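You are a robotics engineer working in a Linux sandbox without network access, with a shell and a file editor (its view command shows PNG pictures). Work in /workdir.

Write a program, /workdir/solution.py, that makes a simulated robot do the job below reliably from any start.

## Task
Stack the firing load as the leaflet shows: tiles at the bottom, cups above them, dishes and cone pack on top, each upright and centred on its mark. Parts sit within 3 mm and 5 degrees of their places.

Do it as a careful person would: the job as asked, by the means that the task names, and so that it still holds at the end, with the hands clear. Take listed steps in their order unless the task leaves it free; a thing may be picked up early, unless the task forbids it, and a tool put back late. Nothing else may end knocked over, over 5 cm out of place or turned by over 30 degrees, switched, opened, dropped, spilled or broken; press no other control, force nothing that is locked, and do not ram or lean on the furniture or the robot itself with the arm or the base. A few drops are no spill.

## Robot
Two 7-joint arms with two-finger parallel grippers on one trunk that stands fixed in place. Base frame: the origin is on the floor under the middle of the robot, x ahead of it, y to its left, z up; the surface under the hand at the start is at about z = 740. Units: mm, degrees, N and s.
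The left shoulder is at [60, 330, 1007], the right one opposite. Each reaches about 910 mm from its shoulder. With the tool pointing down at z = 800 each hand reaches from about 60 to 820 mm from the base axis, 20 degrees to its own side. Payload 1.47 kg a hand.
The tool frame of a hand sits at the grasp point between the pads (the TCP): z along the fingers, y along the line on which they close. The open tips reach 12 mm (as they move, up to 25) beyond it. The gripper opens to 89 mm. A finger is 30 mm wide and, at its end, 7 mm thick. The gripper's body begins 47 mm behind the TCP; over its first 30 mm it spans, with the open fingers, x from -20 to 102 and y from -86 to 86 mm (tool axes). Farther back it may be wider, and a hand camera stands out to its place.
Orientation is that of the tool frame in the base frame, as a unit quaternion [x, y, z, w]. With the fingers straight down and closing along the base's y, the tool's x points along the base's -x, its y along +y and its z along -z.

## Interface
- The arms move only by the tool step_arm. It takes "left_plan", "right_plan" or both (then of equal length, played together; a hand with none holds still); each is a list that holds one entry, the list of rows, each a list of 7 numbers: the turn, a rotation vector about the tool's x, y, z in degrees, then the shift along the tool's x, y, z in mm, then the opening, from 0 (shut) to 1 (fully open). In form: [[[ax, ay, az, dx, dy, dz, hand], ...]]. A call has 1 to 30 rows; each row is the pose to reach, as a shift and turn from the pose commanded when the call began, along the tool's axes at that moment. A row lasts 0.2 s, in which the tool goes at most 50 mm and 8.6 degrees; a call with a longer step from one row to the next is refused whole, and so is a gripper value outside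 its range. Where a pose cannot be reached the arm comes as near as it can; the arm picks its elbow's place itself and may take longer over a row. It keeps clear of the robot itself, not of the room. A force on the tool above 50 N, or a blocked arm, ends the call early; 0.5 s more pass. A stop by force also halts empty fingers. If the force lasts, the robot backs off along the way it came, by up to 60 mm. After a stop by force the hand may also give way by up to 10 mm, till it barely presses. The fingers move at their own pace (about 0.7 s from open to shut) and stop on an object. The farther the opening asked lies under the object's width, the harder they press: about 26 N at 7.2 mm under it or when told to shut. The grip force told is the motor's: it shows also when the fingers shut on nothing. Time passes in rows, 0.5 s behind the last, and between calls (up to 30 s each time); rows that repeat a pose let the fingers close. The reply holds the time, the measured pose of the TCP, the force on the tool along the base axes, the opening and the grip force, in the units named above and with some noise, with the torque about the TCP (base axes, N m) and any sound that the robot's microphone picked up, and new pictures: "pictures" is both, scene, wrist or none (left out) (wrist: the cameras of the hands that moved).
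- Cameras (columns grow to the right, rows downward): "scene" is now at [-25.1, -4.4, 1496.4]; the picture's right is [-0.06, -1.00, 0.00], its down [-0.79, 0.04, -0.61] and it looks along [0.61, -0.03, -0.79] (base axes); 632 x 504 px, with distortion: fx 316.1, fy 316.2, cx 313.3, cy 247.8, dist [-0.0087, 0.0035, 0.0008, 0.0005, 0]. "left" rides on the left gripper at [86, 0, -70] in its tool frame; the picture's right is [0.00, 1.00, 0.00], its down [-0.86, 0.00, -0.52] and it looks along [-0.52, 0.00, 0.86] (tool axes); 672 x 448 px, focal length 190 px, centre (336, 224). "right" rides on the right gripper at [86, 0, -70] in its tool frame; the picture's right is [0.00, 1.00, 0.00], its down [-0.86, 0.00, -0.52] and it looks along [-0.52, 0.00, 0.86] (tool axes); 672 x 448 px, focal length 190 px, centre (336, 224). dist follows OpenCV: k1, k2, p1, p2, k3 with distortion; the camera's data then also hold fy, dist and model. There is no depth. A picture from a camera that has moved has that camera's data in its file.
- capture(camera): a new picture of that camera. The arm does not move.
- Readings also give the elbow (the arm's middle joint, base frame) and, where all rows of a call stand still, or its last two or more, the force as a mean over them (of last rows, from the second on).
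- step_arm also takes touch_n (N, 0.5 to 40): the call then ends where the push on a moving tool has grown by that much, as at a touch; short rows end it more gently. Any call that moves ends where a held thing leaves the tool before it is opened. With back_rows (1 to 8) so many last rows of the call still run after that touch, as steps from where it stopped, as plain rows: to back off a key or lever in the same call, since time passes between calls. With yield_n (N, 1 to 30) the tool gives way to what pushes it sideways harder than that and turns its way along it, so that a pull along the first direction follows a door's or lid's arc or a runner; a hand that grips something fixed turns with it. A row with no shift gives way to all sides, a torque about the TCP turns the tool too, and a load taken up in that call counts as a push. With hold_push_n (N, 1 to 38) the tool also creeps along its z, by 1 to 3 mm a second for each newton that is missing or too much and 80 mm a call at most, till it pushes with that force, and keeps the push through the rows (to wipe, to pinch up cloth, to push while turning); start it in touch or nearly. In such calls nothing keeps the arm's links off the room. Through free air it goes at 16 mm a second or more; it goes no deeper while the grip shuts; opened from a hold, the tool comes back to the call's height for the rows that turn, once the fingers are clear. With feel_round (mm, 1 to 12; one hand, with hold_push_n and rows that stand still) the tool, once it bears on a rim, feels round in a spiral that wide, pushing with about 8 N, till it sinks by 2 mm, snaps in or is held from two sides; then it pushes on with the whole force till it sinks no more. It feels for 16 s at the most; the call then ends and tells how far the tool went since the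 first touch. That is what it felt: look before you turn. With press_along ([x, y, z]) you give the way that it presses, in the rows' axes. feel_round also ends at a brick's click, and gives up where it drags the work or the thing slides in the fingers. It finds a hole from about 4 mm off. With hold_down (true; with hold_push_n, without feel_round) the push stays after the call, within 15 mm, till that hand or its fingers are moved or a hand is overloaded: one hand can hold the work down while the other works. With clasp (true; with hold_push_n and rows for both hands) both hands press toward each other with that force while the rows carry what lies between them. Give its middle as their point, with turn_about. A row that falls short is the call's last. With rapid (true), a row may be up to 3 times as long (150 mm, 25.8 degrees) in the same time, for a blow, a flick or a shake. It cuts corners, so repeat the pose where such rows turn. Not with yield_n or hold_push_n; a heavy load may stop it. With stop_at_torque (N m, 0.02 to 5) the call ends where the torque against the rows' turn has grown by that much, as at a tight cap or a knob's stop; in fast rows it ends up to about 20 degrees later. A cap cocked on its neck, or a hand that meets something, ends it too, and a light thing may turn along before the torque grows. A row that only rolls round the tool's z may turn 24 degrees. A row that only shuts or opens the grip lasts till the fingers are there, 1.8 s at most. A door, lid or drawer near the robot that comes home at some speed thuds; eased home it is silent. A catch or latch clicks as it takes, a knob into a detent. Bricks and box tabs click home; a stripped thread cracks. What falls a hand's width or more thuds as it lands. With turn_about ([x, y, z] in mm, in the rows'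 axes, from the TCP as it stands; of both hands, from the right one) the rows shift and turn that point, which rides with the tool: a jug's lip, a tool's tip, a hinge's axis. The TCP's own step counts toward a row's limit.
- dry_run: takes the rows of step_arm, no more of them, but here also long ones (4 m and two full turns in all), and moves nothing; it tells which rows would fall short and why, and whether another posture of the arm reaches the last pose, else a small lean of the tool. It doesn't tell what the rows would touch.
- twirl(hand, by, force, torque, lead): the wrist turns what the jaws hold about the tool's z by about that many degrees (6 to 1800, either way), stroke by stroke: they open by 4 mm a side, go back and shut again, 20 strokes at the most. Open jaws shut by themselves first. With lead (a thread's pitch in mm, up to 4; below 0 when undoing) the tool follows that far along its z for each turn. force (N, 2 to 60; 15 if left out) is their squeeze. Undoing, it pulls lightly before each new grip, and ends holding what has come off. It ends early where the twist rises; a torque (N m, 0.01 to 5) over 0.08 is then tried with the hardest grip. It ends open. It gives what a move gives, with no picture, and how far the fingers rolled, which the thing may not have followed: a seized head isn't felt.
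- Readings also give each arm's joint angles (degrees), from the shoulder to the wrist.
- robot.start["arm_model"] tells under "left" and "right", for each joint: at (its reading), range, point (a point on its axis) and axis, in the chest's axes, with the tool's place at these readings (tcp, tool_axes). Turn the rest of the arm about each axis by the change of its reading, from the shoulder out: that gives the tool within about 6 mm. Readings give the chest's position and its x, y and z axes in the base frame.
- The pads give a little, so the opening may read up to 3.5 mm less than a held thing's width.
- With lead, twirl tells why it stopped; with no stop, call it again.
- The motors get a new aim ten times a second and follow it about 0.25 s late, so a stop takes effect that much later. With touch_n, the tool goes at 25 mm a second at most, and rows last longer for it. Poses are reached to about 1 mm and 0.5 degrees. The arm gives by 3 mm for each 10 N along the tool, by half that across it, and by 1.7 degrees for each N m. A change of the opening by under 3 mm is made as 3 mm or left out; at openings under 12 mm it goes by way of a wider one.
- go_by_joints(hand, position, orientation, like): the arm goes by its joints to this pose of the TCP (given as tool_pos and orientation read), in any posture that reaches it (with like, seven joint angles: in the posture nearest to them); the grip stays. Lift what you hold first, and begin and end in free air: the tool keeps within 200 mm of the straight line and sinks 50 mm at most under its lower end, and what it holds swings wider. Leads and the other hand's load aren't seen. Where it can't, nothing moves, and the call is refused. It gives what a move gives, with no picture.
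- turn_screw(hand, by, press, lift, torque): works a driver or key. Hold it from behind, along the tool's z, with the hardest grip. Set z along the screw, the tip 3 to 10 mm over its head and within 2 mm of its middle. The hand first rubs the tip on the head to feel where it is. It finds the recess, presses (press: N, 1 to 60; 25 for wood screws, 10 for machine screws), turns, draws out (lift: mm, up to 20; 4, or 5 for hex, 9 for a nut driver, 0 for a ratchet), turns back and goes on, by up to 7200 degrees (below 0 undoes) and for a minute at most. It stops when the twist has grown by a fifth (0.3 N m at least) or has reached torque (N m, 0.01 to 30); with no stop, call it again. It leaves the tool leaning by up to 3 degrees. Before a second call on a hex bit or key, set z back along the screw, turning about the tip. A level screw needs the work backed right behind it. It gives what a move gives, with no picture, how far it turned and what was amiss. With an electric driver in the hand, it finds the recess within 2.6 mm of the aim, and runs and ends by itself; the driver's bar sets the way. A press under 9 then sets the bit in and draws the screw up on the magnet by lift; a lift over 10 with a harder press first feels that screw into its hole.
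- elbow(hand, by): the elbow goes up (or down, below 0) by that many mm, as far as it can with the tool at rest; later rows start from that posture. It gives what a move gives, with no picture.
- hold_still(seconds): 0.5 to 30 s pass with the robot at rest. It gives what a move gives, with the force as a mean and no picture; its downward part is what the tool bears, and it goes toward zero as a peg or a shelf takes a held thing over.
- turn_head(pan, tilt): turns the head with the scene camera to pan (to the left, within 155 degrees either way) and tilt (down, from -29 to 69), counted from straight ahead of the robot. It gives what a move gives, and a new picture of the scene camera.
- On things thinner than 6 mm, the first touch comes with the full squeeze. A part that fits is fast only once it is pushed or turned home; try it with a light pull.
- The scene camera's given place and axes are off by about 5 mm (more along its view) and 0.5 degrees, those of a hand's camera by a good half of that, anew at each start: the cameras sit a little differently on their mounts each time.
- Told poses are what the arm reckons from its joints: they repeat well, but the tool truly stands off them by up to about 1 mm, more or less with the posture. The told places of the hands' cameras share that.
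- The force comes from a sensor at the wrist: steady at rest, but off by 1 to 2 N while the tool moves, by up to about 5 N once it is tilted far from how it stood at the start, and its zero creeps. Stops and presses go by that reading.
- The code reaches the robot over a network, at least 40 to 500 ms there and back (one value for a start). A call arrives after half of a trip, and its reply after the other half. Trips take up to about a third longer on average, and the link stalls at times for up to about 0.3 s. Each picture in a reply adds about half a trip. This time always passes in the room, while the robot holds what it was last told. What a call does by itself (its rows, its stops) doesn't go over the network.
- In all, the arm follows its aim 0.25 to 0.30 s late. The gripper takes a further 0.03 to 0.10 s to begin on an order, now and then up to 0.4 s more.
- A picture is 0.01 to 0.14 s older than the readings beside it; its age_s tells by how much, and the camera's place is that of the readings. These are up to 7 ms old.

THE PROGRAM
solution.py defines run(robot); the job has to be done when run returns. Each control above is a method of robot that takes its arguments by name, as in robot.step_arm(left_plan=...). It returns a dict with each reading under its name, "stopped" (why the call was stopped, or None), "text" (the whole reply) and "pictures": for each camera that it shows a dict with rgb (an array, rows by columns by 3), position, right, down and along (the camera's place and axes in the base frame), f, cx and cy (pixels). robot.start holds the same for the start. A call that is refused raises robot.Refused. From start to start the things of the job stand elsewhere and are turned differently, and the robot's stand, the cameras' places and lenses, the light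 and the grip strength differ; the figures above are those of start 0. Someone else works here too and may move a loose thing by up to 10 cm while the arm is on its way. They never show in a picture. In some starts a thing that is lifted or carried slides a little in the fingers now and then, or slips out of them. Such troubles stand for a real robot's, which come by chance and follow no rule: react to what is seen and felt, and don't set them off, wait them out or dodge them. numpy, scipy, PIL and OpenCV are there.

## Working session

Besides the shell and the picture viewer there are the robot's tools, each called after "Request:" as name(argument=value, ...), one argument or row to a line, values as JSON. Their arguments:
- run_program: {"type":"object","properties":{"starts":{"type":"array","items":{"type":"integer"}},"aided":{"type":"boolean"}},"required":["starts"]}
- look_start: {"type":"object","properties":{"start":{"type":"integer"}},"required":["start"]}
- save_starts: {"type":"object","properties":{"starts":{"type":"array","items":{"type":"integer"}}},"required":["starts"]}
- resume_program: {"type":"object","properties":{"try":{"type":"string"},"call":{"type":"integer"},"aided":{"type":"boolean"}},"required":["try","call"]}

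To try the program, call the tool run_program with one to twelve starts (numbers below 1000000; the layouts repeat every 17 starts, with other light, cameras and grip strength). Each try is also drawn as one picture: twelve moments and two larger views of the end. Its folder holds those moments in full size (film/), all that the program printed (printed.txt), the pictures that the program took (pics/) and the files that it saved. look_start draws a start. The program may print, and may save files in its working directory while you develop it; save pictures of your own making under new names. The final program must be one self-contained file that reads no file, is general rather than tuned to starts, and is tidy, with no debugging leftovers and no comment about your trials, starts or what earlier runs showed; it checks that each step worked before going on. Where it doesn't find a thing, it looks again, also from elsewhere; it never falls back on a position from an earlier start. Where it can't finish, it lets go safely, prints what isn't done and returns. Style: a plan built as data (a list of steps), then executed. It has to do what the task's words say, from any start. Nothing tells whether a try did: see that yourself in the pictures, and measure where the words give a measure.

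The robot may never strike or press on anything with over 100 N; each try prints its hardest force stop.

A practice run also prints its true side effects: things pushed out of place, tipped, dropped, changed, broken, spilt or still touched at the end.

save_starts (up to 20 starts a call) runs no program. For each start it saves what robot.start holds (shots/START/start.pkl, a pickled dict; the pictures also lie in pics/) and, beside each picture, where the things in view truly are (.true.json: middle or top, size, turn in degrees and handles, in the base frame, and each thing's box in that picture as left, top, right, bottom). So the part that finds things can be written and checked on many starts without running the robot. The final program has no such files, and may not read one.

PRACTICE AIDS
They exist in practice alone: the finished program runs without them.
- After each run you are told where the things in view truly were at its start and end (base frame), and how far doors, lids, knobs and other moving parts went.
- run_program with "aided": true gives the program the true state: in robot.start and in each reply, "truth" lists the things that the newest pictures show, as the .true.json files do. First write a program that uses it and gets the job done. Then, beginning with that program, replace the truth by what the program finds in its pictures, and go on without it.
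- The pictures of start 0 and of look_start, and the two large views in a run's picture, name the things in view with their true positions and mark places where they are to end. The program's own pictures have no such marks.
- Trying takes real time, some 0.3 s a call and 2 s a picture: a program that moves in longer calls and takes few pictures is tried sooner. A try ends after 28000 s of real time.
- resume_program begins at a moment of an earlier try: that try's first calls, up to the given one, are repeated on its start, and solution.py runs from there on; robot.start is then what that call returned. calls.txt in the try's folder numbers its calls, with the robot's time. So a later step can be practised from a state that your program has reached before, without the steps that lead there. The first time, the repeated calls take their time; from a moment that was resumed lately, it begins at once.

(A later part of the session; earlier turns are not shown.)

```bash
cd /workdir; cat src/60_job.py
```

```text
# ------------------------------------------------------------------------------------------
# The job
# ------------------------------------------------------------------------------------------

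@dataclass(frozen=True)
class Place:
    """Put a part on a shelf (0 is the bottom one), at a spot in the shelf's axes, so high over it."""
    words: str
    kind: Kind
    level: int
    spot: tuple = (0.0, 0.0)
    rise: float = 0.0


@dataclass(frozen=True)
class Review:
    """Look whether everything on a shelf still stands as it should."""
    words: str
    level: int


PLAN = [
    Place("the first tile on the bottom shelf", TILE, 0, RINGS[0]),
    Place("the second tile on the bottom shelf", TILE, 0, RINGS[1]),
    Place("the first short prop on its peg", SHORT_PROP, 0, PEGS[0]),
    Place("the second short prop on its peg", SHORT_PROP, 0, PEGS[1]),
    Place("the third short prop on its peg", SHORT_PROP, 0, PEGS[2]),
    Review("the check of the bottom shelf", 0),
    Place("the middle shelf on the short props", SHELF, 0, rise=SHORT_PROP.shoulder),
    Place("the first cup on the middle shelf", CUP, 1, RINGS[0]),
    Place("the second cup on the middle shelf", CUP, 1, RINGS[1]),
    Place("the first tall prop on its spigot", TALL_PROP, 1, PEGS[0]),
    Place("the second tall prop on its spigot", TALL_PROP, 1, PEGS[1]),
    Place("the third tall prop on its spigot", TALL_PROP, 1, PEGS[2]),
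    Review("the check of the middle shelf", 1),
    Place("the top shelf on the tall props", SHELF, 1, rise=TALL_PROP.shoulder),
    Place("the cone pack on the top shelf", CONES, 2, RECTANGLE),
    Place("the first dish on the top shelf", DISH, 2, RINGS[0]),
    Place("the second dish on the top shelf", DISH, 2, RINGS[1]),
    Review("the check of the top shelf", 2),
]

# Poses of the left tool (x, y, height over the table, yaw, lean); the right one's are mirrored.
PARKED = (400.0, 440.0, 290.0, 30.0, 0.0)
VIEWS = ((500.0, 380.0, 230.0, 20.0, 0.0), (600.0, 330.0, 210.0, 90.0, 0.0), (600.0, 260.0, 200.0, 180.0, -20.0),
         (560.0, 150.0, 200.0, 265.0, 0.0), (540.0, 40.0, 190.0, 110.0, -15.0), (580.0, 60.0, 190.0, 0.0, 20.0))
OTHER_VIEWS = ((430.0, 300.0, 200.0, 60.0, 0.0), (480.0, 400.0, 200.0, 150.0, 0.0), (450.0, 200.0, 200.0, 220.0, 0.0),
               (440.0, 60.0, 200.0, 70.0, 0.0))
ATTEMPTS = 9                  # at one step; moving a part to a better spot first counts as one
AWKWARD = 4.5                 # the cost of a route above which a move in two stages is considered
AIMED = (0.8, 1.5)            # mm and degrees: a part is set down anew while it is farther off
ALLOWED = (2.0, 3.0)          # and taken up anew if it is farther off once let go
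SEATED = 3.0                  # how far over its seat a part may seem to stand
FEELERS = ((0, 0), (0, 0), (1.8, 0), (-1.8, 0), (0, 1.8), (0, -1.8))    # shifts at which a peg is felt for


class Job:
    def __init__(self, robot):
        self.robot = robot
        self.hands = [Hand(robot, "left"), Hand(robot, "right")]
        self.table = Table()
        self.base = None
        self.done = {}          # for each step that is done, the thing that it placed
        self.calibrated = False

    def carry_out(self, plan):
        """Works through the steps, and tells which of them are left undone."""
        attempts, unsure = Counter(), True
        while True:
            left = [step for step in plan if step not in self.done]
            if not left or attempts[left[0]] >= ATTEMPTS:
                return left
            step = left[0]
            attempts[step] += 1
            try:
                if unsure:
                    self.empty_hands()
                    self.survey(thorough=attempts[step] > 3)
                    unsure = False
                    attempts[step] -= 1
                elif isinstance(step, Place):
                    self.place(step)
                else:
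                    self.review(step)
            except (Setback, self.robot.Refused) as trouble:
                print(f"At {step.words}: {trouble}.")
                unsure = True

    def withdraw(self):
        """Leaves both hands empty and clear of the work."""
        for action in (self.empty_hands, *(lambda hand=hand: self.retire(hand) for hand in self.hands)):
            try:
                action()
            except (Setback, self.robot.Refused) as trouble:
                print(f"While withdrawing: {trouble}.")

    # The stack

    @property
    def stacked(self):
        return [thing for thing in (self.base, *self.done.values()) if thing]

    @property
    def shelves(self):
        return [thing for thing in self.stacked if isinstance(thing.kind, Shelf)]

    def place_of(self, step, twist=0.0):
        shelf = self.shelves[step.level]
        return shelf.pose @ upright(*step.spot, shelf.kind.height + step.rise, twist)

    def in_place(self, step, thing, limits):
        place, period = self.place_of(step), thing.kind.symmetry
        turned = abs(wrap(yaw_of(place) - yaw_of(thing.pose), period)) if period else 0.0
        note("  misfit", step.words, gap(place, thing.pose), turned)  # DBG
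        return gap(place, thing.pose) <= limits[0] and turned <= limits[1]

    def reopen(self, steps):
        """Takes steps as not done, and with them the check of the uppermost shelf."""
        for step in steps:
            print(f"To be done again: {step.words}.")
            del self.done[step]
        for step in list(self.done):
            if isinstance(step, Review) and step.level >= len(self.shelves) - 1:
                del self.done[step]

    # Moving about

    def station(self, hand, x, y, height, yaw, lean):
        return pose((x, hand.side * y, self.table.z + height), tool_axes(hand.side * yaw, lean))

    def travel(self, hand, target):
        hand.go(*way(hand, target, Relief(self.table, [hand.held])))

    def park(self, hand):
        parked = self.station(hand, *PARKED)
        if gap(hand.pose, parked) > 5 and (self.base or not hand.cramped):
            self.travel(hand, parked)
        if hand.cramped:
            note("easing", hand.name, hand.joints)  # DBG
            hand.ease(parked)

    def make_room(self, hand):
        for other in self.hands:
            if other is not hand or hand.cramped:
                self.park(other)

    def retire(self, hand):
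        """Parks a hand; what it may still hold is set down where the hand is."""
        if hand.holding:
            hand.move(shifted(hand.aim, (self.table.z - hand.aim[2, 3]) * UP), speed=3.0, touch_n=3.0)
            self.let_go(hand)
        self.park(hand)

    # Looking

    def look_from(self, hand, station):
        """A picture from that pose, or from nearer by if the leaflet is in the way."""
        relief = Relief(self.table)
        while relief.way_over(apply(station, gripper_points(FULL_OPENING)))[1] < MARGINS[1] and station[0, 3] > 400:
            station = shifted(station, (-10.0, 0, 0))
        hand.asked = FULL_OPENING
        self.travel(hand, station)
        return hand.look()

    def look_round(self, views):
        pictures = []
        for hand in self.hands:
            self.make_room(hand)
            pictures += [self.look_from(hand, self.station(hand, *view)) for view in views]
        return pictures

    def survey(self, thorough):
        """Finds all things anew; if some are missing, with more pictures from elsewhere."""
        pictures = self.look_round(VIEWS)
        if not self.calibrated:
            shelves = Survey(pictures, self.table.z).find_standing((BASE, SHELF), by_colour=True)
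            self.table.z = calibrate(pictures, shelves, self.table.z)
            self.calibrated = bool(shelves)
        if thorough or not self.take_stock(pictures):
            self.take_stock(pictures + self.look_round(OTHER_VIEWS))
        if not self.base:
            raise Setback("the bottom shelf is not to be seen")

    def take_stock(self, pictures):
        """Brings the stack and the loose things up to date; False if parts are missing."""
        table = self.table
        table.things = self.find_stack(pictures)
        survey = Survey(pictures, table.z, table.things)
        for kinds in ((BASE, SHELF), (CUP, DISH, TILE, CONES), (TALL_PROP, SHORT_PROP)):
            survey.find_standing(kinds)
        self.base = next((thing for thing in survey.things if thing.kind is BASE), None)
        survey.find_strays(self.shelves[-1:] + [t for t in survey.things if t.kind is SHELF and t not in self.stacked])
        table.things = survey.things
        table.top, table.bulk = survey.surroundings()
        note("stock", [kind.name for kind in survey.missing()])  # DBG
        check_stock(table, pictures)  # DBG
        return not survey.missing()

    def find_stack(self, pictures):
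        """The things that still stand on the stack; the steps of all others are reopened."""
        while self.done:
            self.table.things = self.stacked
            near = nearest(pictures, self.base.pose)
            if self.measure_stack(near, 8.0):
                return self.confirm(near, (3.5, 5.0)) + self.stacked
            last = max((PLAN.index(step) for step in self.done if getattr(step, "kind", None) is SHELF), default=0)
            self.reopen([step for step in self.done if PLAN.index(step) >= last])
        return []

    def measure(self, thing, pictures, span, match=0.45, depth=False):
        """Brings a resting thing's pose up to date; False if it isn't about there.  With depth,
        its size in the picture also corrects its height, as the arm reckons it in this posture."""
        twists = SLIDE_AND_TURN if thing.kind.symmetry or thing.roll % 180 else SLIDE
        spans, stiffness = (span, span, span / 2)[:len(twists)], [0.02] * len(twists) + [5.0] * depth
        twists = np.vstack([twists, FREE[2]]) if depth else twists
        found = fit(thing.kind, thing.pose, pictures, twists, spans, self.table.others(thing), np.array(stiffness))
        note("measure", thing.kind.name, found.pose[:3, 3], yaw_of(found.pose), "moved", found.pose[:3, 3] - thing.pose[:3, 3], found.match, found.seen, true_of(thing, pictures[-1], found.pose))  # DBG
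        snap(thing.kind, found.pose, pictures, self.table.others(thing))  # DBG
        if found.good(match, 0.15):
            thing.pose = found.pose
        return found.good(match, 0.15)

    def measure_stack(self, pictures, span=5.0, match=0.45):
        """Measures the uppermost shelf, and takes along the stack and what is on it."""
        shelf = self.shelves[-1]
        before = shelf.pose
        riders = [t for t in self.table.others(shelf, *(hand.held for hand in self.hands))
                  if t in self.stacked or shelf.bears(t)]
        if not self.measure(shelf, pictures, span, match, depth=True):
            return False
        for thing in riders:
            thing.pose = shelf.pose @ inverse(before) @ thing.pose
        return True

    def sight_stack(self, *pictures):
        if not self.measure_stack(pictures):
            raise Setback("the stack is not where it was")

    def confirm(self, pictures, limits):
        """Measures what stands on the uppermost shelf, and reopens the steps whose things are
        gone or off their places.  Gives the things that are off their places."""
        standing = {step: thing for step, thing in self.done.items() if thing and step.level == len(self.shelves) - 1}
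        gone = [step for step, thing in standing.items() if not self.measure(thing, pictures, 4.0, 0.5)]
        off = [step for step, thing in standing.items() if step not in gone and not self.in_place(step, thing, limits)]
        self.reopen(gone + off)
        self.table.things = self.table.others(*(standing[step] for step in gone))
        return [standing[step] for step in off]

    def review(self, step):
        shelf = self.shelves[step.level]
        hand = self.hands[0] if shelf.pose[1, 3] > 0 else self.hands[1]
        self.make_room(hand)
        x, y, height = min(shelf.pose[0, 3], 640.0), hand.side * shelf.pose[1, 3], shelf.top - self.table.z + 110.0
        pictures = [self.look_from(hand, self.station(hand, x, y, height, yaw, 0.0)) for yaw in (0.0, 90.0)]
        tag_all(pictures, "review", shelf)  # DBG
        self.sight_stack(*pictures)
        steps, things = len(self.done), len(self.table.things)
        self.confirm(pictures, ALLOWED)
        if len(self.table.things) < things:
            raise Setback("a part is gone from its place")
        if len(self.done) == steps:
            self.done[step] = None

    # Taking up and setting down

    def pick(self, thing, route):
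        hand, kind = route.hand, thing.kind
        hover = hover_height(thing, thing.pose @ route.grip)

        def grip(height=0.0):
            return shifted(thing.pose @ route.grip, height * UP)

        self.make_room(hand)
        hand.asked = route.width + 2 * kind.room
        self.travel(hand, grip(hover))
        if not self.measure(thing, [hand.look()], 8.0, depth=True):
            raise Setback(f"the {kind.name} is not where it was")
        tag_last("hover", thing)  # DBG
        hand.go(grip(hover - HOVER / 2), speed=12.0)
        if not hand.move(grip(), speed=5.0, touch_n=4.0):
            if hand.pose[2, 3] > grip(3.0)[2, 3]:
                hand.missed.append(grip())
                raise Setback(f"the fingers met something on the way down to the {kind.name}")
            hand.go(shifted(hand.aim, 1.5 * UP))
        if not self.measure(thing, [hand.look()], 4.0, 0.35, depth=True):
            raise Setback(f"the {kind.name} is not between the fingers")
        tag_last("round", thing)  # DBG
        if gap(hand.pose, grip()) > 1.2:
            hand.settle(grip(hand.pose[2, 3] - grip()[2, 3]), 0.8)
        hand.grip(0.0)
        note("gripped", hand.opening, hand.force, inverse(hand.pose)[:3] @ thing.pose[:, 3])  # DBG
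        if abs(hand.opening - route.width) > 4.0:
            raise Setback(f"the fingers did not close on the {kind.name} as they should")
        thing.pose = centred(thing, hand.pose, route.grip)
        self.measure(thing, [hand.look()], 1.0, 0.35, depth=True)
        tag_last("gripped", thing)  # DBG
        hand.held, hand.held_width, hand.taken_from = thing, hand.opening, thing.pose
        hand.in_hand = inverse(hand.pose) @ thing.pose
        note("in hand", hand.in_hand[:3, 3])  # DBG
        hand.go(shifted(hand.aim, (15.0 + (kind.engages if self.base.bears(thing) else 0.0)) * UP), speed=8.0)

    def check_hold(self, hand):
        """Takes a picture, and finds in it whether a held prop or shelf has slid in the fingers."""
        thing, picture = hand.held, hand.look()
        kind, frame, axes = thing.kind, hand.pose @ hand.in_hand, hand.pose[:3, :3]
        tag_last("hold", thing)  # DBG
        if kind is SHELF:
            twists = np.array([[*axes[:, 0], 0, 0, 0], [*axes[:, 2], 0, 0, 0], [0, 0, 0, *axes[:, 1]], [*axes[:, 1], 0, 0, 0]])
            found = fit(kind, frame, [picture], twists, (6.0, 7.0, 9.0))
            slid = np.abs(apply(found.pose, kind.corners()) - apply(frame, kind.corners())).max()
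        else:
            fits = [fit(kind, shifted(frame, -sunk * UP), [picture], FREE[[2]], (6.0,)) for sunk in np.arange(0.0, kind.overlap, 9.0)]
            found = max(fits, key=lambda f: f.match - 0.003 * abs(f.pose[2, 3] - frame[2, 3]))
            slid = frame[2, 3] - found.pose[2, 3]
        note("hold", kind.name, found.pose[:3, 3] - frame[:3, 3], turn_between(frame, found.pose), found.match, found.seen, hand.opening, true_of(thing, picture, found.pose))  # DBG
        snap(kind, found.pose, [picture])  # DBG
        if not hand.holding or not found.good(0.35, 0.1):
            raise Setback(f"the {kind.name} has shifted in the fingers or left them")
        if slid > 1.5:
            hand.in_hand = inverse(hand.pose) @ found.pose
            print("slid", kind.name, (found.pose[:3, 3] - frame[:3, 3]).round(1), turn_between(frame, found.pose).round(1))  # DBG
        thing.pose = hand.load
        true_hold(hand, picture)  # DBG
        return picture

    def lower(self, hand, seat):
        """Goes straight down till what the hand holds bears; False if it then seems too high."""
        for force in (3.0, 7.0):
            beyond = shifted(hand.aim, (seat[2, 3] - hand.load[2, 3] - 8.0) * UP)
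            if hand.move(beyond, speed=1.2, touch_n=force) or not hand.holding:
                raise Setback(f"the {hand.held.kind.name} did not come to stand")
            note("down", force, hand.load[:3, 3] - seat[:3, 3], hand.force)  # DBG
            hand.held.pose = hand.load
            if hand.load[2, 3] - seat[2, 3] <= SEATED:
                return True
        return False

    def let_go(self, hand):
        """Opens the fingers and lifts them clear."""
        thing = hand.held
        thing.pose = hand.load
        hand.grip(hand.held_width + 2 * thing.kind.room + 1.0)
        hand.held = None
        hand.go(shifted(hand.aim, hover_height(thing, hand.aim) * UP), speed=12.0)

    def put_down(self, hand, target):
        """Sets what the hand holds on a free spot."""
        self.travel(hand, hand.bringing(target, hand.held.kind.lead))
        self.lower(hand, target)
        self.let_go(hand)

    def empty_hands(self):
        """After a setback: puts back what a hand still holds, and lifts the fingers clear."""
        for hand in self.hands:
            if hand.held:
                hand.renew_hold()
            if hand.holding:
                hand.go(shifted(hand.aim, 25.0 * UP), speed=8.0)
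                self.put_down(hand, hand.taken_from)
            elif hand.pose[2, 3] < self.table.z + 180.0:
                hand.held = None
                hand.grip(hand.asked or hand.opening + 16.0)
                hand.move(shifted(hand.aim, 60.0 * UP), speed=12.0)
            hand.held = None

    # Bringing a part within easy reach

    def set_upright(self, thing):
        """Gives a fallen thing a quarter turn toward upright, or else lays it where that can be done."""
        kind, relief = thing.kind, Relief(self.table, [thing])
        for roll in (90 if thing.roll == 180 else 0, thing.roll):
            yaws = np.arange(0.0, 360.0, 30.0) if roll == 0 else (240.0, 270.0, 300.0)
            spots = [spot for spot in free_spots(kind, relief, yaws, roll) if 430 < spot[0, 3] < 570]
            spots = sorted(spots, key=lambda spot: gap(spot, thing.pose))[:60 * len(yaws):5]
            for route in turning_routes(self.hands, thing, roll, spots, relief)[:60:3]:
                self.make_room(route.hand)
                tools = [frame @ route.grip for frame in (thing.pose, route.target)]
                if route.hand.reaches(*(shifted(tool, height * UP) for tool in tools for height in (60.0, 0.0, 60.0))):
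                    return self.shift(thing, route)
        raise Setback(f"no hand can set the {kind.name} upright")

    def shift(self, thing, route):
        print("SHIFT", thing.kind.name, thing.roll, thing.pose[:3, 3], route.target[:3, 3], route.hand.name, round(route.cost, 1), [round(180 - tilt_of(f @ route.grip)) for f in (thing.pose, route.target)])  # DBG
        self.pick(thing, route)
        target = route.target @ upright(0, 0, 0, route.twist)
        self.put_down(route.hand, target)
        thing.pose = shifted(target, (self.table.z - apply(target, thing.kind.corners())[:, 2].min()) * UP)
        if not self.measure(thing, [route.hand.look()], 8.0):
            raise Setback(f"the {thing.kind.name} is not where it was put")

    # One step

    def place(self, step):
        """Brings a part to its place, or else one move nearer to that."""
        kind, target = step.kind, self.place_of(step)
        loose = [thing for thing in self.table.others(*self.stacked) if thing.kind is kind]
        if len(loose) < sum(getattr(later, "kind", None) is kind for later in PLAN if later not in self.done):
            raise Setback(f"a {kind.name} is not to be seen")
        loose = [thing for thing in loose if self.base.bears(thing)] or loose
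        fallen = [thing for thing in loose if thing.roll]
        if fallen:
            return self.set_upright(fallen[0])
        routes = {thing: best_route(self.hands, thing, target, Relief(self.table, [thing])) for thing in loose}
        thing = min(loose, key=lambda t: routes[t].cost + (gap(t.pose, target) if self.base.bears(t) else 0.0))
        route, hand = routes[thing], routes[thing].hand
        if route.cost > AWKWARD:
            relay = relay_route(self.hands, thing, target, Relief(self.table, [thing]))
            if relay.cost + 2.0 < route.cost:
                return self.shift(thing, relay)
        if not np.isfinite(route.cost):
            raise Setback(f"no hand can bring the {kind.name} to its place")
        note("=====", step.words, hand.name, route.cost, 180 - tilt_of(route.grip), tool_yaw(route.grip), route.twist)  # DBG

        if kind is SHELF:
            # The shelf will hide the props, so they are sighted beforehand, in the same posture.
            self.make_room(hand)
            self.sight_stack(self.look_from(hand, shifted(target @ route.grip, 45.0 * UP)))
        self.pick(thing, route)
        (self.thread if kind.engages else self.centre)(step, hand, route.twist)
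        self.let_go(hand)
        thing.pose = self.place_of(step, route.twist)
        picture = hand.look()
        tag_last("after", thing)  # DBG
        # If this picture leaves a doubt, the look from all sides that follows settles it.
        self.done[step] = thing
        if not self.measure_stack([picture], match=0.7 if kind is SHELF else 0.45) or not self.measure(thing, [picture], 4.0, 0.5):
            raise Setback(f"the {kind.name} is not clearly seen where it was put")
        report(self, step, thing, picture)  # DBG
        if not self.in_place(step, thing, ALLOWED):
            self.reopen([step])

    def thread(self, step, hand, twist):
        """Carries a prop to its peg, or a shelf to the props' spigots, and feels it down to its seat."""
        kind = step.kind

        def tool(height, aside=(0.0, 0.0)):
            return hand.bringing(shifted(self.place_of(step, twist), (*aside, 0.0)), kind.engages + height)

        def sight():
            picture = self.check_hold(hand)
            if kind is not SHELF:
                self.sight_stack(picture)

        self.travel(hand, tool(kind.lead))
        sight()
        hand.move(tool(5.0), speed=5.0, touch_n=8.0)
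        for aside in FEELERS:
            sight()
            hand.settle(tool(2.5, aside))
            if self.lower(hand, self.place_of(step)):
                return
            self.check_hold(hand)
            if hand.load[2, 3] - self.place_of(step)[2, 3] <= SEATED:
                return
            print("again", step.words)  # DBG
            hand.go(shifted(hand.aim, (tool(3.0)[2, 3] - hand.aim[2, 3]) * UP), speed=8.0)
        raise Setback(f"the {kind.name} does not go down to its seat")

    def centre(self, step, hand, twist):
        """Carries a piece to its mark and sets it down by touch; anew while it is seen to be off."""
        thing = hand.held
        self.travel(hand, hand.bringing(self.place_of(step, twist), thing.kind.lead))
        thing.pose = hand.load
        self.sight_stack(hand.look())
        for count in range(3):
            if count:
                hand.go(shifted(hand.aim, 3.0 * UP), speed=8.0)
            hand.settle(hand.bringing(self.place_of(step, twist), 3.0 if count else thing.kind.lead))
            self.lower(hand, self.place_of(step))
            sunk = hand.load[2, 3] - self.place_of(step)[2, 3]
            if sunk > SEATED: print("slid", thing.kind.name, round(sunk, 1))  # DBG
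            picture = hand.look()
            tag_last("down", thing)  # DBG
            self.sight_stack(picture)
            thing.pose = upright(*hand.load[:2, 3], self.place_of(step)[2, 3], yaw_of(hand.load))
            if not self.measure(thing, [picture], 2.5) and sunk > SEATED:
                raise Setback(f"the {thing.kind.name} does not go down to the shelf")
            hand.in_hand = inverse(hand.pose) @ thing.pose
            if self.in_place(step, thing, AIMED):
                return


def centred(thing, tool, grip):
    """A thing's pose once the fingers have closed on it, which centres it and squares it up."""
    local = inverse(tool) @ thing.pose
    squared = pose(local[:3, 3], inverse(grip)[:3, :3]) if thing.kind.symmetry or thing.roll % 180 else local
    return tool @ shifted(squared, (0.0, -apply(squared, thing.kind.solids[0].high / 2 * UP)[1], 0.0))


def run(robot):
    cv2.setNumThreads(1)
    job = Job(robot)
    left = job.carry_out(PLAN)
    job.withdraw()
    print("Not done: " + "; ".join(step.words for step in left) + "." if left else "The firing load is stacked.")
```

```bash
cd /workdir; sed -n 325,445p src/10_parts.py
```

```text
class Shelf(Kind):
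    grip_turns, tip_height, room, max_lean, engages = (0.0, 180.0), 2.0, 7.0, 20.0, SPIGOT_HEIGHT
    signals = ("white",)

    def __init__(self, name, half_x, half_y, thickness, slotted):
        self.name = name
        self.solids = (Solid(half_x, half_y, 0.0, thickness),)
        slots = area((-12, -4, 4, 12), (-24.5, 24.5), thickness / 2 if slotted else thickness)
        self.patches = (
            Patch("white", 0.2, area((-78, -59, -40, 40, 59, 78), (-16, 0, 16), thickness)),
            Patch("white", 0.15, area((-20, -10, 0, 10, 20), (49, 57), thickness)),
            Patch("clay", 0.15, area((-22, -14, 14, 22), (-49, -57), thickness)),
            Patch("clay", 0.2, area((-90, -62, -44, 44, 62, 90), (-64, -44, 44, 64), thickness)),
            Patch("table" if slotted else "clay", 0.15, slots),
            Patch("clay" if slotted else "table", -0.3, slots),
            Patch("table", 0.15, rectangle((0, 0), half_x + 9, half_y + 9, thickness, 15.0).points))
        self.skin = (
            Patch("white", 1.0, area((-87, -72, -46, -28, 28, 46, 72, 87), (-34, -12, 12, 34), thickness)),
            Patch("white", 2.0, area((-23, 0, 23), (46, 60), thickness)),
            Patch("clay", 1.0, area((-92, -60, -33, 33, 60, 92), (-67, -41, 41, 67), thickness)),
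            Patch("clay", 2.0, area((-20, 20), (-60, -46, -8, 8), thickness)),
            Patch("clay", -1.0, area((-70, -45, 45, 70), (0,), thickness)))
        self.marks = [circle((*centre, thickness), 27.3, 48, ("green", "line")) for centre in RINGS]
        self.marks.append(rectangle(RECTANGLE, 27.9, 11.4, thickness, 4.0, ("green", "line")))
        self.marks.append(rectangle((0, 0), half_x - 0.3, half_y - 0.3, thickness, 8.0, ("light", "falls")))
        if slotted:
            self.marks += [rectangle((0, y), 23.0, 12.4, thickness, 5.0, ("light", "rises")) for y in (-24.5, 24.5)]

    def width(self, yaw):
        """Across the bar between the slots."""
        return 24.0

    def edges(self, eye):
        return self.marks


class Prop(Kind):
    symmetry, engages, signals = 0.0, PEG_HEIGHT, ("clay",)

    def __init__(self, name, shoulder):
        self.name, self.shoulder = name, shoulder
        self.solids = (Solid(12.0, None, 0.0, shoulder), Solid(PEG_RADIUS, None, shoulder, shoulder + SPIGOT_HEIGHT))
        self.tip_height = max(4.0, shoulder - 36.0)
        levels = (4.0, shoulder / 2, shoulder - 2.0)
        self.patches = (*(Patch("clay", weight, ring(7.0, z, 8)) for z, weight in zip(levels, (0.4, 0.3, 0.6))),
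                        *(Patch("clay", -0.35, ring(21.0, z)) for z in levels),
                        Patch("clay", -0.3, ring(7.0, shoulder + 28.0, 8)))
        self.skin = (wall("clay", 11.5, np.linspace(1.0, shoulder - 1.0, 5), 12), wall("clay", 3.5, shoulder + np.array([7, 11, 15]), 6),
                     Patch("clay", 1.0, ring(10.0, shoulder, 8)), Patch("clay", 1.0, ring(10.0, 0.0, 8), -UP))

    def edges(self, eye):
        body, spigot = self.solids
        hue, shade = ("warm", "falls"), ("light", "any")
        shoulder = circle((0, 0, body.high - 0.3), body.half_x - 0.3, 28, shade)
        return [brim(body.half_x, 0.2, -1, eye, 28, hue, shade),
                brim(body.half_x, body.high - 0.3, 1, eye, 28, hue, shade),
                shoulder.only(np.full(28, eye[2] > body.high)),
                brim(spigot.half_x - 1.1, spigot.high - 0.3, 1, eye, 14, shade),
                flanks(body.half_x, 2.0, body.high - 1.5, eye, int(body.high / 3), hue, shade),
                flanks(spigot.half_x, spigot.low + 2.0, spigot.high - 2.5, eye, 5, shade)]


class Pot(Kind):
    symmetry = 0.0

    def __init__(self, name, radius, height, colour, tip_height):
        self.name, self.colour, self.tip_height = name, colour, tip_height
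        self.solids = (Solid(radius, None, 0.0, height),)
        self.signals = (colour,)
        self.patches = (Patch(colour, 1.3, ring(radius - 2.0, height)), Patch(colour, -1.0, ring(8.0, height, 8)),
                        Patch(colour, -0.4, ring(radius + 12.0, height)))
        self.skin = (wall(colour, radius - 1.0, np.linspace(5.0, height - 1.0, int(height / 10)), 14),
                     Patch(colour, 1.0, ring(radius - 2.0, height)), Patch(colour, -1.0, ring(radius - 9.0, height, 10)),
                     Patch(colour, 1.0, np.vstack([ring(radius - 6.0, 0.0, 14), ring(8.0, 0.0, 6)]), -UP))

    def edges(self, eye):
        radius, height = self.solids[0].half_x, self.height
        cue, taper = (self.colour, "falls"), 0.02 * height
        from_the_side = abs(eye[2]) < 0.5 * np.hypot(eye[0], eye[1])
        foot = (radius - 6.0, 0.8) if from_the_side else (radius - 1.1 - taper, 4.6 + 2 * taper)
        inner = circle((0, 0, height - 0.2), radius - 3.7, 40, (self.colour, "rises"))
        return [brim(*foot, -1, eye, 40, cue),
                brim(radius - 0.2, height + 0.2, 1, eye, 40, cue),
                inner.only(np.full(40, eye[2] > height + 0.15 * np.hypot(eye[0], eye[1]))),
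                flanks(radius - taper, 8.0, height - 2.0, eye, int(height / 5), cue)]


class Tile(Kind):
    name, symmetry, grip_turns, tip_height, max_lean = "tile", 90.0, (0.0, 90.0, 180.0, 270.0), 2.2, 25.0
    solids = (Solid(23.0, 23.0, 0.0, 9.0),)
    signals = ("pink", "terracotta")
    patches = (Patch("pink", 0.6, ring(9.5, 9.0)), Patch("white", 0.4, area((-18, 18), (-18, 18), 9.0)),
               Patch("white", -0.4, rectangle((0, 0), 28.0, 28.0, 9.0, 8.0).points))
    skin = (Patch("pink", 2.0, np.vstack([ring(7.5, 9.0, 8), ring(12.0, 9.0, 12)])),
            Patch("white", 2.0, area((-21, -15, 15, 21), (-21, -15, 15, 21), 9.0)),
            Patch("terracotta", 2.0, area((-21.5, -12, 0, 12, 21.5), (-21.5, -12, 0, 12, 21.5), 0.0), -UP),
            sides("terracotta", 0.2, 23.0, 23.0, 4.0))

    def __init__(self):
        angles = np.arange(16) * np.pi / 8
        radii = np.tile((18.3, 13.6), 8)
        star = np.column_stack([radii * np.cos(angles), radii * np.sin(angles)])
        self.marks = [rectangle((0, 0), 23.0, 23.0, self.height, 3.5, ("light", "falls")),
                      polygon(star, self.height, 2.5, ("pink", "falls"), trim=2.3),
                      circle((0, 0, self.height), 4.6, 12, ("yellow", "falls"))]
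        self.back = rectangle((0, 0), 22.8, 22.8, 0.3, 3.0, ("warm", "falls"))

    def edges(self, eye):
        return self.marks if eye[2] > self.middle[2] else [self.back]


class ConePack(Kind):
    name, grip_turns, tip_height, max_lean = "cone pack", (0.0, 90.0, 180.0, 270.0), 2.5, 25.0
    solids = (Solid(24.0, 9.0, 0.0, 12.0), Solid(18.0, 3.0, 12.0, 36.0))
    signals = ("brick",)
    patches = (Patch("brick", 0.8, area(np.linspace(-20, 20, 9), (-5, 5), 6.0)),
               Patch("brick", -0.8, rectangle((0, 0), 32.0, 17.0, 6.0, 6.0).points),
               Patch("pink", 0.25, area((-15,), (0,), 19.0)), Patch("green", 0.25, area((15,), (0,), 19.0)))
    skin = (Patch("brick", 1.0, area((-22, -8, 8, 22), (-6, 6), 12.0)), Patch("brick", 1.0, area((-22, -8, 8, 22), (-6, 6), 0.0), -UP),
            sides("brick", 1.0, 24.0, 9.0, 3.0), sides("brick", 1.0, 24.0, 9.0, 9.0),
```

```bash
cd /workdir; cat dev/stray.py dev/core.py dev/build.py dev/ed.py dev/stress.py dev/cases.py; cat dev/det.py
```

```text
# general finder on logged surveys
import sys; sys.path.insert(0,'/workdir/dev')
from core import *
import core,time
cv2.setNumThreads(1)
CASES=[('019_start105',27),('019_start105',62),('019_start105',85),('019_start107',25),('019_start107',58),('019_start107',84),
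('019_start109',27),('019_start109',59),('019_start109',85),('019_start110',24),('019_start110',59),('019_start110',85),
('019_start112',27),('019_start112',59),('018_start103',15),('018_start106',15),('018_start104',50),('017_start50',69),('012_start37',80),('012_start43',121)]
HALF={BASE:10,SHELF:5,SHORT_PROP:21,TALL_PROP:36,TILE:4.2,CUP:22,DISH:10,CONES:18}
def load_case(i,n=20):
    run,a=CASES[i]; run='runs/'+run
    if '012_' in run: n=12
    P,H=load_some(run,range(a,a+n),True)
    truth=[]
    for p in P[::-1]:
        for t in p.truth or []:
            if t['name'] in KINDS and not any(np.linalg.norm(np.subtract(t['centre'],o['centre']))<5 for o in truth): truth.append(t)
    e=P[0].entry
    st=[Thing(BYNAME[n],Pp) for n,Pp,s in e['things'] if s and np.isfinite(Pp).all()]
    if truth: st=[t for t in st if dist(t,truth)[0]<4]
    return P,e['z'],st,truth
def field(i):
    s=int(CASES[i][0].split('start')[1])%17
    top=pickle.load(open('/workdir/dev/table%02d.pkl'%s,'rb'))['top']
    return (cv2.morphologyEx(np.uint8(top),cv2.MORPH_CLOSE,np.ones((25,25)))&footprint(area(*WORK_AREA,0.)))>0
def dist(t,truth):
    c=apply(t.pose,[0,0,HALF[t.kind]]); ts=[x for x in truth if KINDS[x['name']] is t.kind]
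    if not ts: return 999,None
    x=min(ts,key=lambda x:np.linalg.norm(x['centre']-c)); return np.linalg.norm(x['centre']-c),x
if __name__=='__main__':
  n=12 if '-12' in sys.argv else 20
  for i in [int(a) for a in sys.argv[1:] if a[0]!='-']:
    P,z,st,truth=load_case(i,n); log=[]; fld=field(i)
    core.note=lambda *a:log.append(a)
    t0=time.process_time(); S=Survey(P,z,st); std=[]
    for g in ((BASE,SHELF),(CUP,DISH,TILE,CONES),(TALL_PROP,SHORT_PROP)):
        k=len(S.things); S.find_standing(g); std+=S.things[k:]
        if SHELF in g: S.find_strays(g,fld)
    t1=time.process_time()
    S.find_strays((CUP,DISH,TILE,CONES),fld); S.find_strays((TALL_PROP,SHORT_PROP),fld)
    if hasattr(S,'find_on_shelves'): S.find_on_shelves()
    print('==',i,CASES[i],'%.0f+%.0fs'%(t1-t0,time.process_time()-t1),'missing',[k.name for k in S.missing()])
    if '-v' in sys.argv:
        for a in log:
            if a[0] in('  lying','  shelf'): print(*[('%.2f'%x if isinstance(x,(float,np.floating)) else np.round(x).astype(int) if isinstance(x,np.ndarray) else x) for x in a])
    for t in S.things:
        d,x=dist(t,truth)
        if t not in st and (t not in std or 3<d<999): print('   ','STD' if t in std else '','%-13s'%t.kind.name,t.middle.round(),'tilt %.1f'%tilt_of(t.pose),'| d %.1f tilt %s'%(d,x['tilt']) if x else '')
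    for x in truth:
        if not any(dist(t,[x])[0]<5 for t in S.things): print('    UNFOUND',x['name'],x['centre'],x['tilt'])
    pickle.dump(dict(z=z,things=[(t.kind.name,t.pose) for t in S.things],sur=S.surroundings()),open('/workdir/dev/case%02d.pkl'%i,'wb'))
import glob,sys,os
_ns=globals()
for _f in sorted(glob.glob('/workdir/src/*.py')):
    exec(compile(open(_f).read(),_f,'exec'),_ns)
import pickle
sys.path.insert(0,'/workdir/dev')
from mont import mont
def overlay(pic,kind,frame,others=(),half=None,size=396,flip=True):
    u,v=pic.project(apply(frame,[0,0,kind.height/2]))
    if half is None: half=int(max(20,1.25*np.abs(pic.project(apply(frame,np.vstack([s.corners() for s in kind.solids])))-(u,v)).max()))
    half=min(half,300)
    s=size/(2*half); u0,v0=u-half,v-half
    M=np.array([[s,0,-u0*s],[0,s,-v0*s]])
    im=cv2.warpAffine(np.ascontiguousarray(pic.rgb[:,:,::-1]),M,(size,size),flags=cv2.INTER_CUBIC)
    t=Trace(pic,kind,frame,others,3.)
    if len(t.local):
        off,w=t.peaks(1.)
        for p,o,ww in zip(t.pixels,off,w):
            q=(p-(u0,v0))*s
            cv2.circle(im,(int(q[0]*16),int(q[1]*16)),20,(0,255,0) if abs(o)<.9 and ww>.4 else (0,0,255),-1,cv2.LINE_AA,4)
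    return np.ascontiguousarray(im[::-1,::-1]) if flip else im
import json
KINDS={'bottom kiln shelf':BASE,'slotted kiln shelf':SHELF,'short kiln prop':SHORT_PROP,'tall kiln prop':TALL_PROP,'unfired pink tile':TILE,'unfired teal cup':CUP,'unfired yellow dish':DISH,'cone pack':CONES}
def true_things(s):
    from lay import truth
    return [Thing(KINDS[t['name']],upright(t['centre'][0],t['centre'][1],740,t['yaw'])) for t in truth(s)]
class FakeRobot:
    class Refused(Exception): pass
    def __init__(s,start): s.start=start
def start_pics(s):
    d=pickle.load(open(f'/workdir/shots/{s}/start.pkl','rb')); r=FakeRobot(d)
    return [Hand(r,h).picture(d['pictures'][h]) for h in('left','right')]+[Picture(d['pictures']['scene'],np.zeros(6))]
SHOTS=sorted(int(x) for x in os.listdir('/workdir/shots'))
np.set_printoptions(precision=2,suppress=True,linewidth=200)
def note(*a): print(*[('%.2f'%x if isinstance(x,(float,np.floating)) else x) for x in a],flush=True)
def snap(*a,**k): pass
def tag(p,*a): return p
def tag_last(*a): pass
def tag_all(*a): pass
def true_of(*a): return ''
def check_stock(*a): pass
def true_hold(*a): pass
def report(*a): pass
BYNAME={k.name:k for k in KIT}
def _rgb(run,i,e):
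    if 'png' in e: return cv2.imdecode(e['png'],1)
    fs=sorted((x for x in glob.glob(run+'/pics/*.png') if '/000_' not in x),key=lambda x:int(os.path.basename(x).split('_')[0]))
    return np.ascontiguousarray(cv2.imread(fs[i])[:,:,::-1])
def load_log(run):
    d=pickle.load(open(run+'/log.pkl','rb')); r=FakeRobot(pickle.load(open('/workdir/shots/0/start.pkl','rb')))
    H={h:Hand(r,h) for h in('left','right')}; out=[]
    for i,e in enumerate(d['log']):
        h=H[e['hand']]; h.pose,h.opening=e['tool'],e['opening']; T=e['told']
        p=h.picture(dict(rgb=_rgb(run,i,e),f=e['focal'][0],cx=336,cy=224,position=T[:3,3],right=T[:3,0],down=T[:3,1],along=T[:3,2]))
        p.entry=e; p.index=i; p.things=[Thing(BYNAME[n],P) for n,P,s in e['things']]; out.append(p); h.mount[:]=e['mount']
    return out,H
def load_some(run,idx,calibrated=False):
    d=pickle.load(open(run+'/log.pkl','rb')); r=FakeRobot(pickle.load(open('/workdir/shots/0/start.pkl','rb')))
    H={h:Hand(r,h) for h in('left','right')}; out=[]
    for i in idx:
        e=d['log'][i]
        h=H[e['hand']]; h.pose,h.opening=e['tool'],e['opening']; T=e['told']
        p=h.picture(dict(rgb=_rgb(run,i,e),f=e['focal'][0],cx=336,cy=224,position=T[:3,3],right=T[:3,0],down=T[:3,1],along=T[:3,2]))
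        p.entry=e; p.index=i; p.truth=e.get('truth'); p.things=[Thing(BYNAME[n],P) for n,P,s in e['things']]; out.append(p)
        if calibrated: h.mount[:]=e['mount']
    return out,H
def survey_runs():
    return sorted(glob.glob('/workdir/runs/010_*')+glob.glob('/workdir/runs/011_*'),key=lambda r:int(r.split('start')[-1]))
import glob,sys
src=''.join(open(f).read() for f in sorted(glob.glob('/workdir/src/*.py')))
if 'final' in sys.argv:
    src=''.join(l for l in src.splitlines(True) if not l.rstrip().endswith('# DBG'))
else:
    src+=open('/workdir/dev/dbg.py').read()
    for a in sys.argv[1:]: src+='\n'+open(a).read()
open('/workdir/solution.py','w').write(src)
compile(src,'solution.py','exec')
print(len(src.splitlines()),'lines')
def sub(f,a,b,n=1):
    s=open(f).read(); assert s.count(a)>=1,(f,a); assert n==0 or s.count(a)==n,(f,a,s.count(a)); open(f,'w').write(s.replace(a,b))
def cut(f,a,b,new=''):
    s=open(f).read(); i=s.index(a); j=s.index(b,i); open(f,'w').write(s[:i]+new+s[j:])

# ---- practice: lets chosen parts go in mid-carry, to exercise the recovery
ATTEMPTS=6
_travel=Job.travel
_S={}
def _stress_travel(self,hand,target):
    if 'rng' not in _S:
        _S['rng']=rng=np.random.default_rng(int(np.asarray(self.robot.start['pictures']['scene']['rgb'],int).sum()))
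        kinds=_DROP_KINDS
        _S['kinds']=[kinds[i] for i in rng.permutation(len(kinds))[:_DROP_COUNT]]
    rng=_S['rng']
    if hand.held and hand.held.kind in _S['kinds'] and not hand.held.roll and gap(target,hand.pose)>80:
        _S['kinds'].remove(hand.held.kind)
        frames=way(hand,target,Relief(self.table,[hand.held]))
        k=min(int(rng.integers(3,9)),len(frames)-4)
        fs=[];start=hand.aim
        for f in frames: fs+=hand.between(start,f,35.,7.5); start=f
        rows=[hand.row(f) for f in fs[:k+3]]
        for r in rows[k:]: r[6]=min(1.,(hand.held_width+10)/FULL_OPENING)
        print('LETGO',hand.held.kind.name,(fs[k]@hand.in_hand)[:3,3].round())
        hand.read(self.robot.step_arm(**{hand.name+'_plan':[rows]})); hand.aim=hand.pose
        hand.move(shifted(hand.aim,25*UP)); hand.grip(0.)
        raise Setback('let go')
    _travel(self,hand,target)
Job.travel=_stress_travel
_DROP_KINDS=[SHORT_PROP,TALL_PROP,CUP,DISH,TILE,CONES,SHELF]; _DROP_COUNT=5
_cs=check_stock
def check_stock(table,pictures):
    _cs(table,pictures); seen=[]
    for p in pictures[::-1]:
        for t in p.truth or []:
            if t['name'] in _KINDS and not any(np.linalg.norm(np.subtract(t['centre'],o))<5 for o in seen):
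                seen.append(t['centre'])
                if t['tilt']>2: print('  TILTED',t['name'],t['centre'],t['yaw'],t['tilt'],'pics',pictures[0].index,pictures[-1].index)
"""cases of a thing on the stack's shelf, with the true offset in the shelf's axes"""
import sys; sys.path.insert(0,'/workdir/dev')
from core import *
HALF={BASE:10,SHELF:5,SHORT_PROP:21,TALL_PROP:36,TILE:4.2,CUP:22,DISH:10,CONES:18}
cv2.setNumThreads(1)
def cases(runs,tags=('after','down','review'),kinds=None):
  for run in runs:
    d=pickle.load(open(run+'/log.pkl','rb'))['log']
    P,H=load_some(run,[i for i,e in enumerate(d) if e['tag'] in tags],True)
    for p in P:
        e=p.entry; p.run=run
        T=[(KINDS[t['name']],t) for t in e['truth'] if t['name'] in KINDS]
        base=next(t for t in p.things if t.kind is BASE)
        sh=[(k,t) for k,t in T if isinstance(k,Shelf) and np.linalg.norm(t['centre'][:2]-base.pose[:2,3])<8 and t['tilt']<2]
        if not sh: continue
        if e['tag']=='review': things=[t for t in p.things if gap(t.pose,base.pose)<100 and not isinstance(t.kind,Shelf) and t.pose[2,3]>max(s[1]['centre'][2] for s in sh)]
        else: things=[p.things[e['thing']]]
        for th in things:
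            kind=th.kind
            if kind is SHELF or (kinds and kind not in kinds): continue
            k,s=max(sh,key=lambda a:a[1]['centre'][2])
            ts=[t for kk,t in T if kk is kind and np.linalg.norm(t['centre'][:2]-th.pose[:2,3])<15 and t['centre'][2]>s['centre'][2]]
            if not ts: continue
            shelf=max((t for t in p.things if isinstance(t.kind,Shelf) and gap(t.pose,base.pose)<8),key=lambda t:t.pose[2,3])
            if abs(shelf.pose[2,3]+HALF[shelf.kind]-s['centre'][2])>3 or abs(wrap(s['yaw']-yaw_of(shelf.pose)))>5: continue
            t=ts[0]
            S=upright(*s['centre'],yaw_of(shelf.pose) if abs(wrap(s['yaw']-yaw_of(shelf.pose)))<0.5 else s['yaw'])
            yield p,th,shelf,apply(inverse(S),t['centre'])[:2],wrap(t['yaw']-s['yaw'],kind.symmetry or 1),e['tool'][:3,:3].T@S[:3,:3]
import sys; sys.path.insert(0,'/workdir/dev')
from core import *
import core,time,collections
cv2.setNumThreads(1)
log=[]
core.note=lambda *a:log.append(a)
runs=survey_runs()
if len(sys.argv)>1: runs=runs[int(sys.argv[1])::int(sys.argv[2])]
for run in runs:
    P,H=load_some(run,range(12)); s=int(run.split('start')[-1]); T=true_things(s%17)
    t0=time.process_time(); log.clear()
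    S=Survey(P,740.); S.find_standing((BASE,SHELF),True)
    z=calibrate(P,S.things,740.)
    S=Survey(P,z)
    for g in ((BASE,SHELF),(CUP,DISH,TILE,CONES),(TALL_PROP,SHORT_PROP)): S.find_standing(g)
    n=len(S.things)
    S.find_strays([t for t in S.things if isinstance(t.kind,Shelf)])
    top,B=S.surroundings()
    err=[]
    for f in S.things:
        t=min((t for t in T if t.kind is f.kind),key=lambda t:gap(t.pose,f.pose))
        err.append((gap(t.pose,f.pose),abs(wrap(yaw_of(t.pose)-yaw_of(f.pose),f.kind.symmetry)) if f.kind.symmetry else 0))
    print('==',s,'z %.1f'%z,n,len(S.things),'%.1fs'%(time.process_time()-t0),'worst',np.max(err,0))
    out=[]
    for k in KIT:
        tr=[];fa=[]
        for a in log:
            if a[0]=='  candidate' and a[1]==k.name:
                d=min(np.linalg.norm(t.pose[:2,3]-a[3][:2]) for t in T if t.kind is k)
                (tr if d<9 else fa).append((round(a[2],2),round(a[5],2)))
        out.append('%s %s/%s'%(k.name[:5],min(tr,key=sum) if tr else None,max(fa,key=sum) if fa else ''))
    print('   ',*out)
    pickle.dump(dict(z=z,things=[(t.kind.name,t.pose) for t in S.things],top=top,bulk=B),open('/workdir/dev/table%02d.pkl'%s,'wb'))
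    im=cv2.applyColorMap(np.clip(B*1.5,0,255).astype(np.uint8),cv2.COLORMAP_JET); im[top]=(80,80,80)
    for t in S.things: cv2.polylines(im,[cv2.convexHull(to_cells(apply(t.pose,t.kind.solids[0].corners())).astype(np.int32))],True,(255,255,255))
    cv2.imwrite('dev/bulk%02d.png'%s,im.transpose(1,0,2)[::-1,::-1])
```

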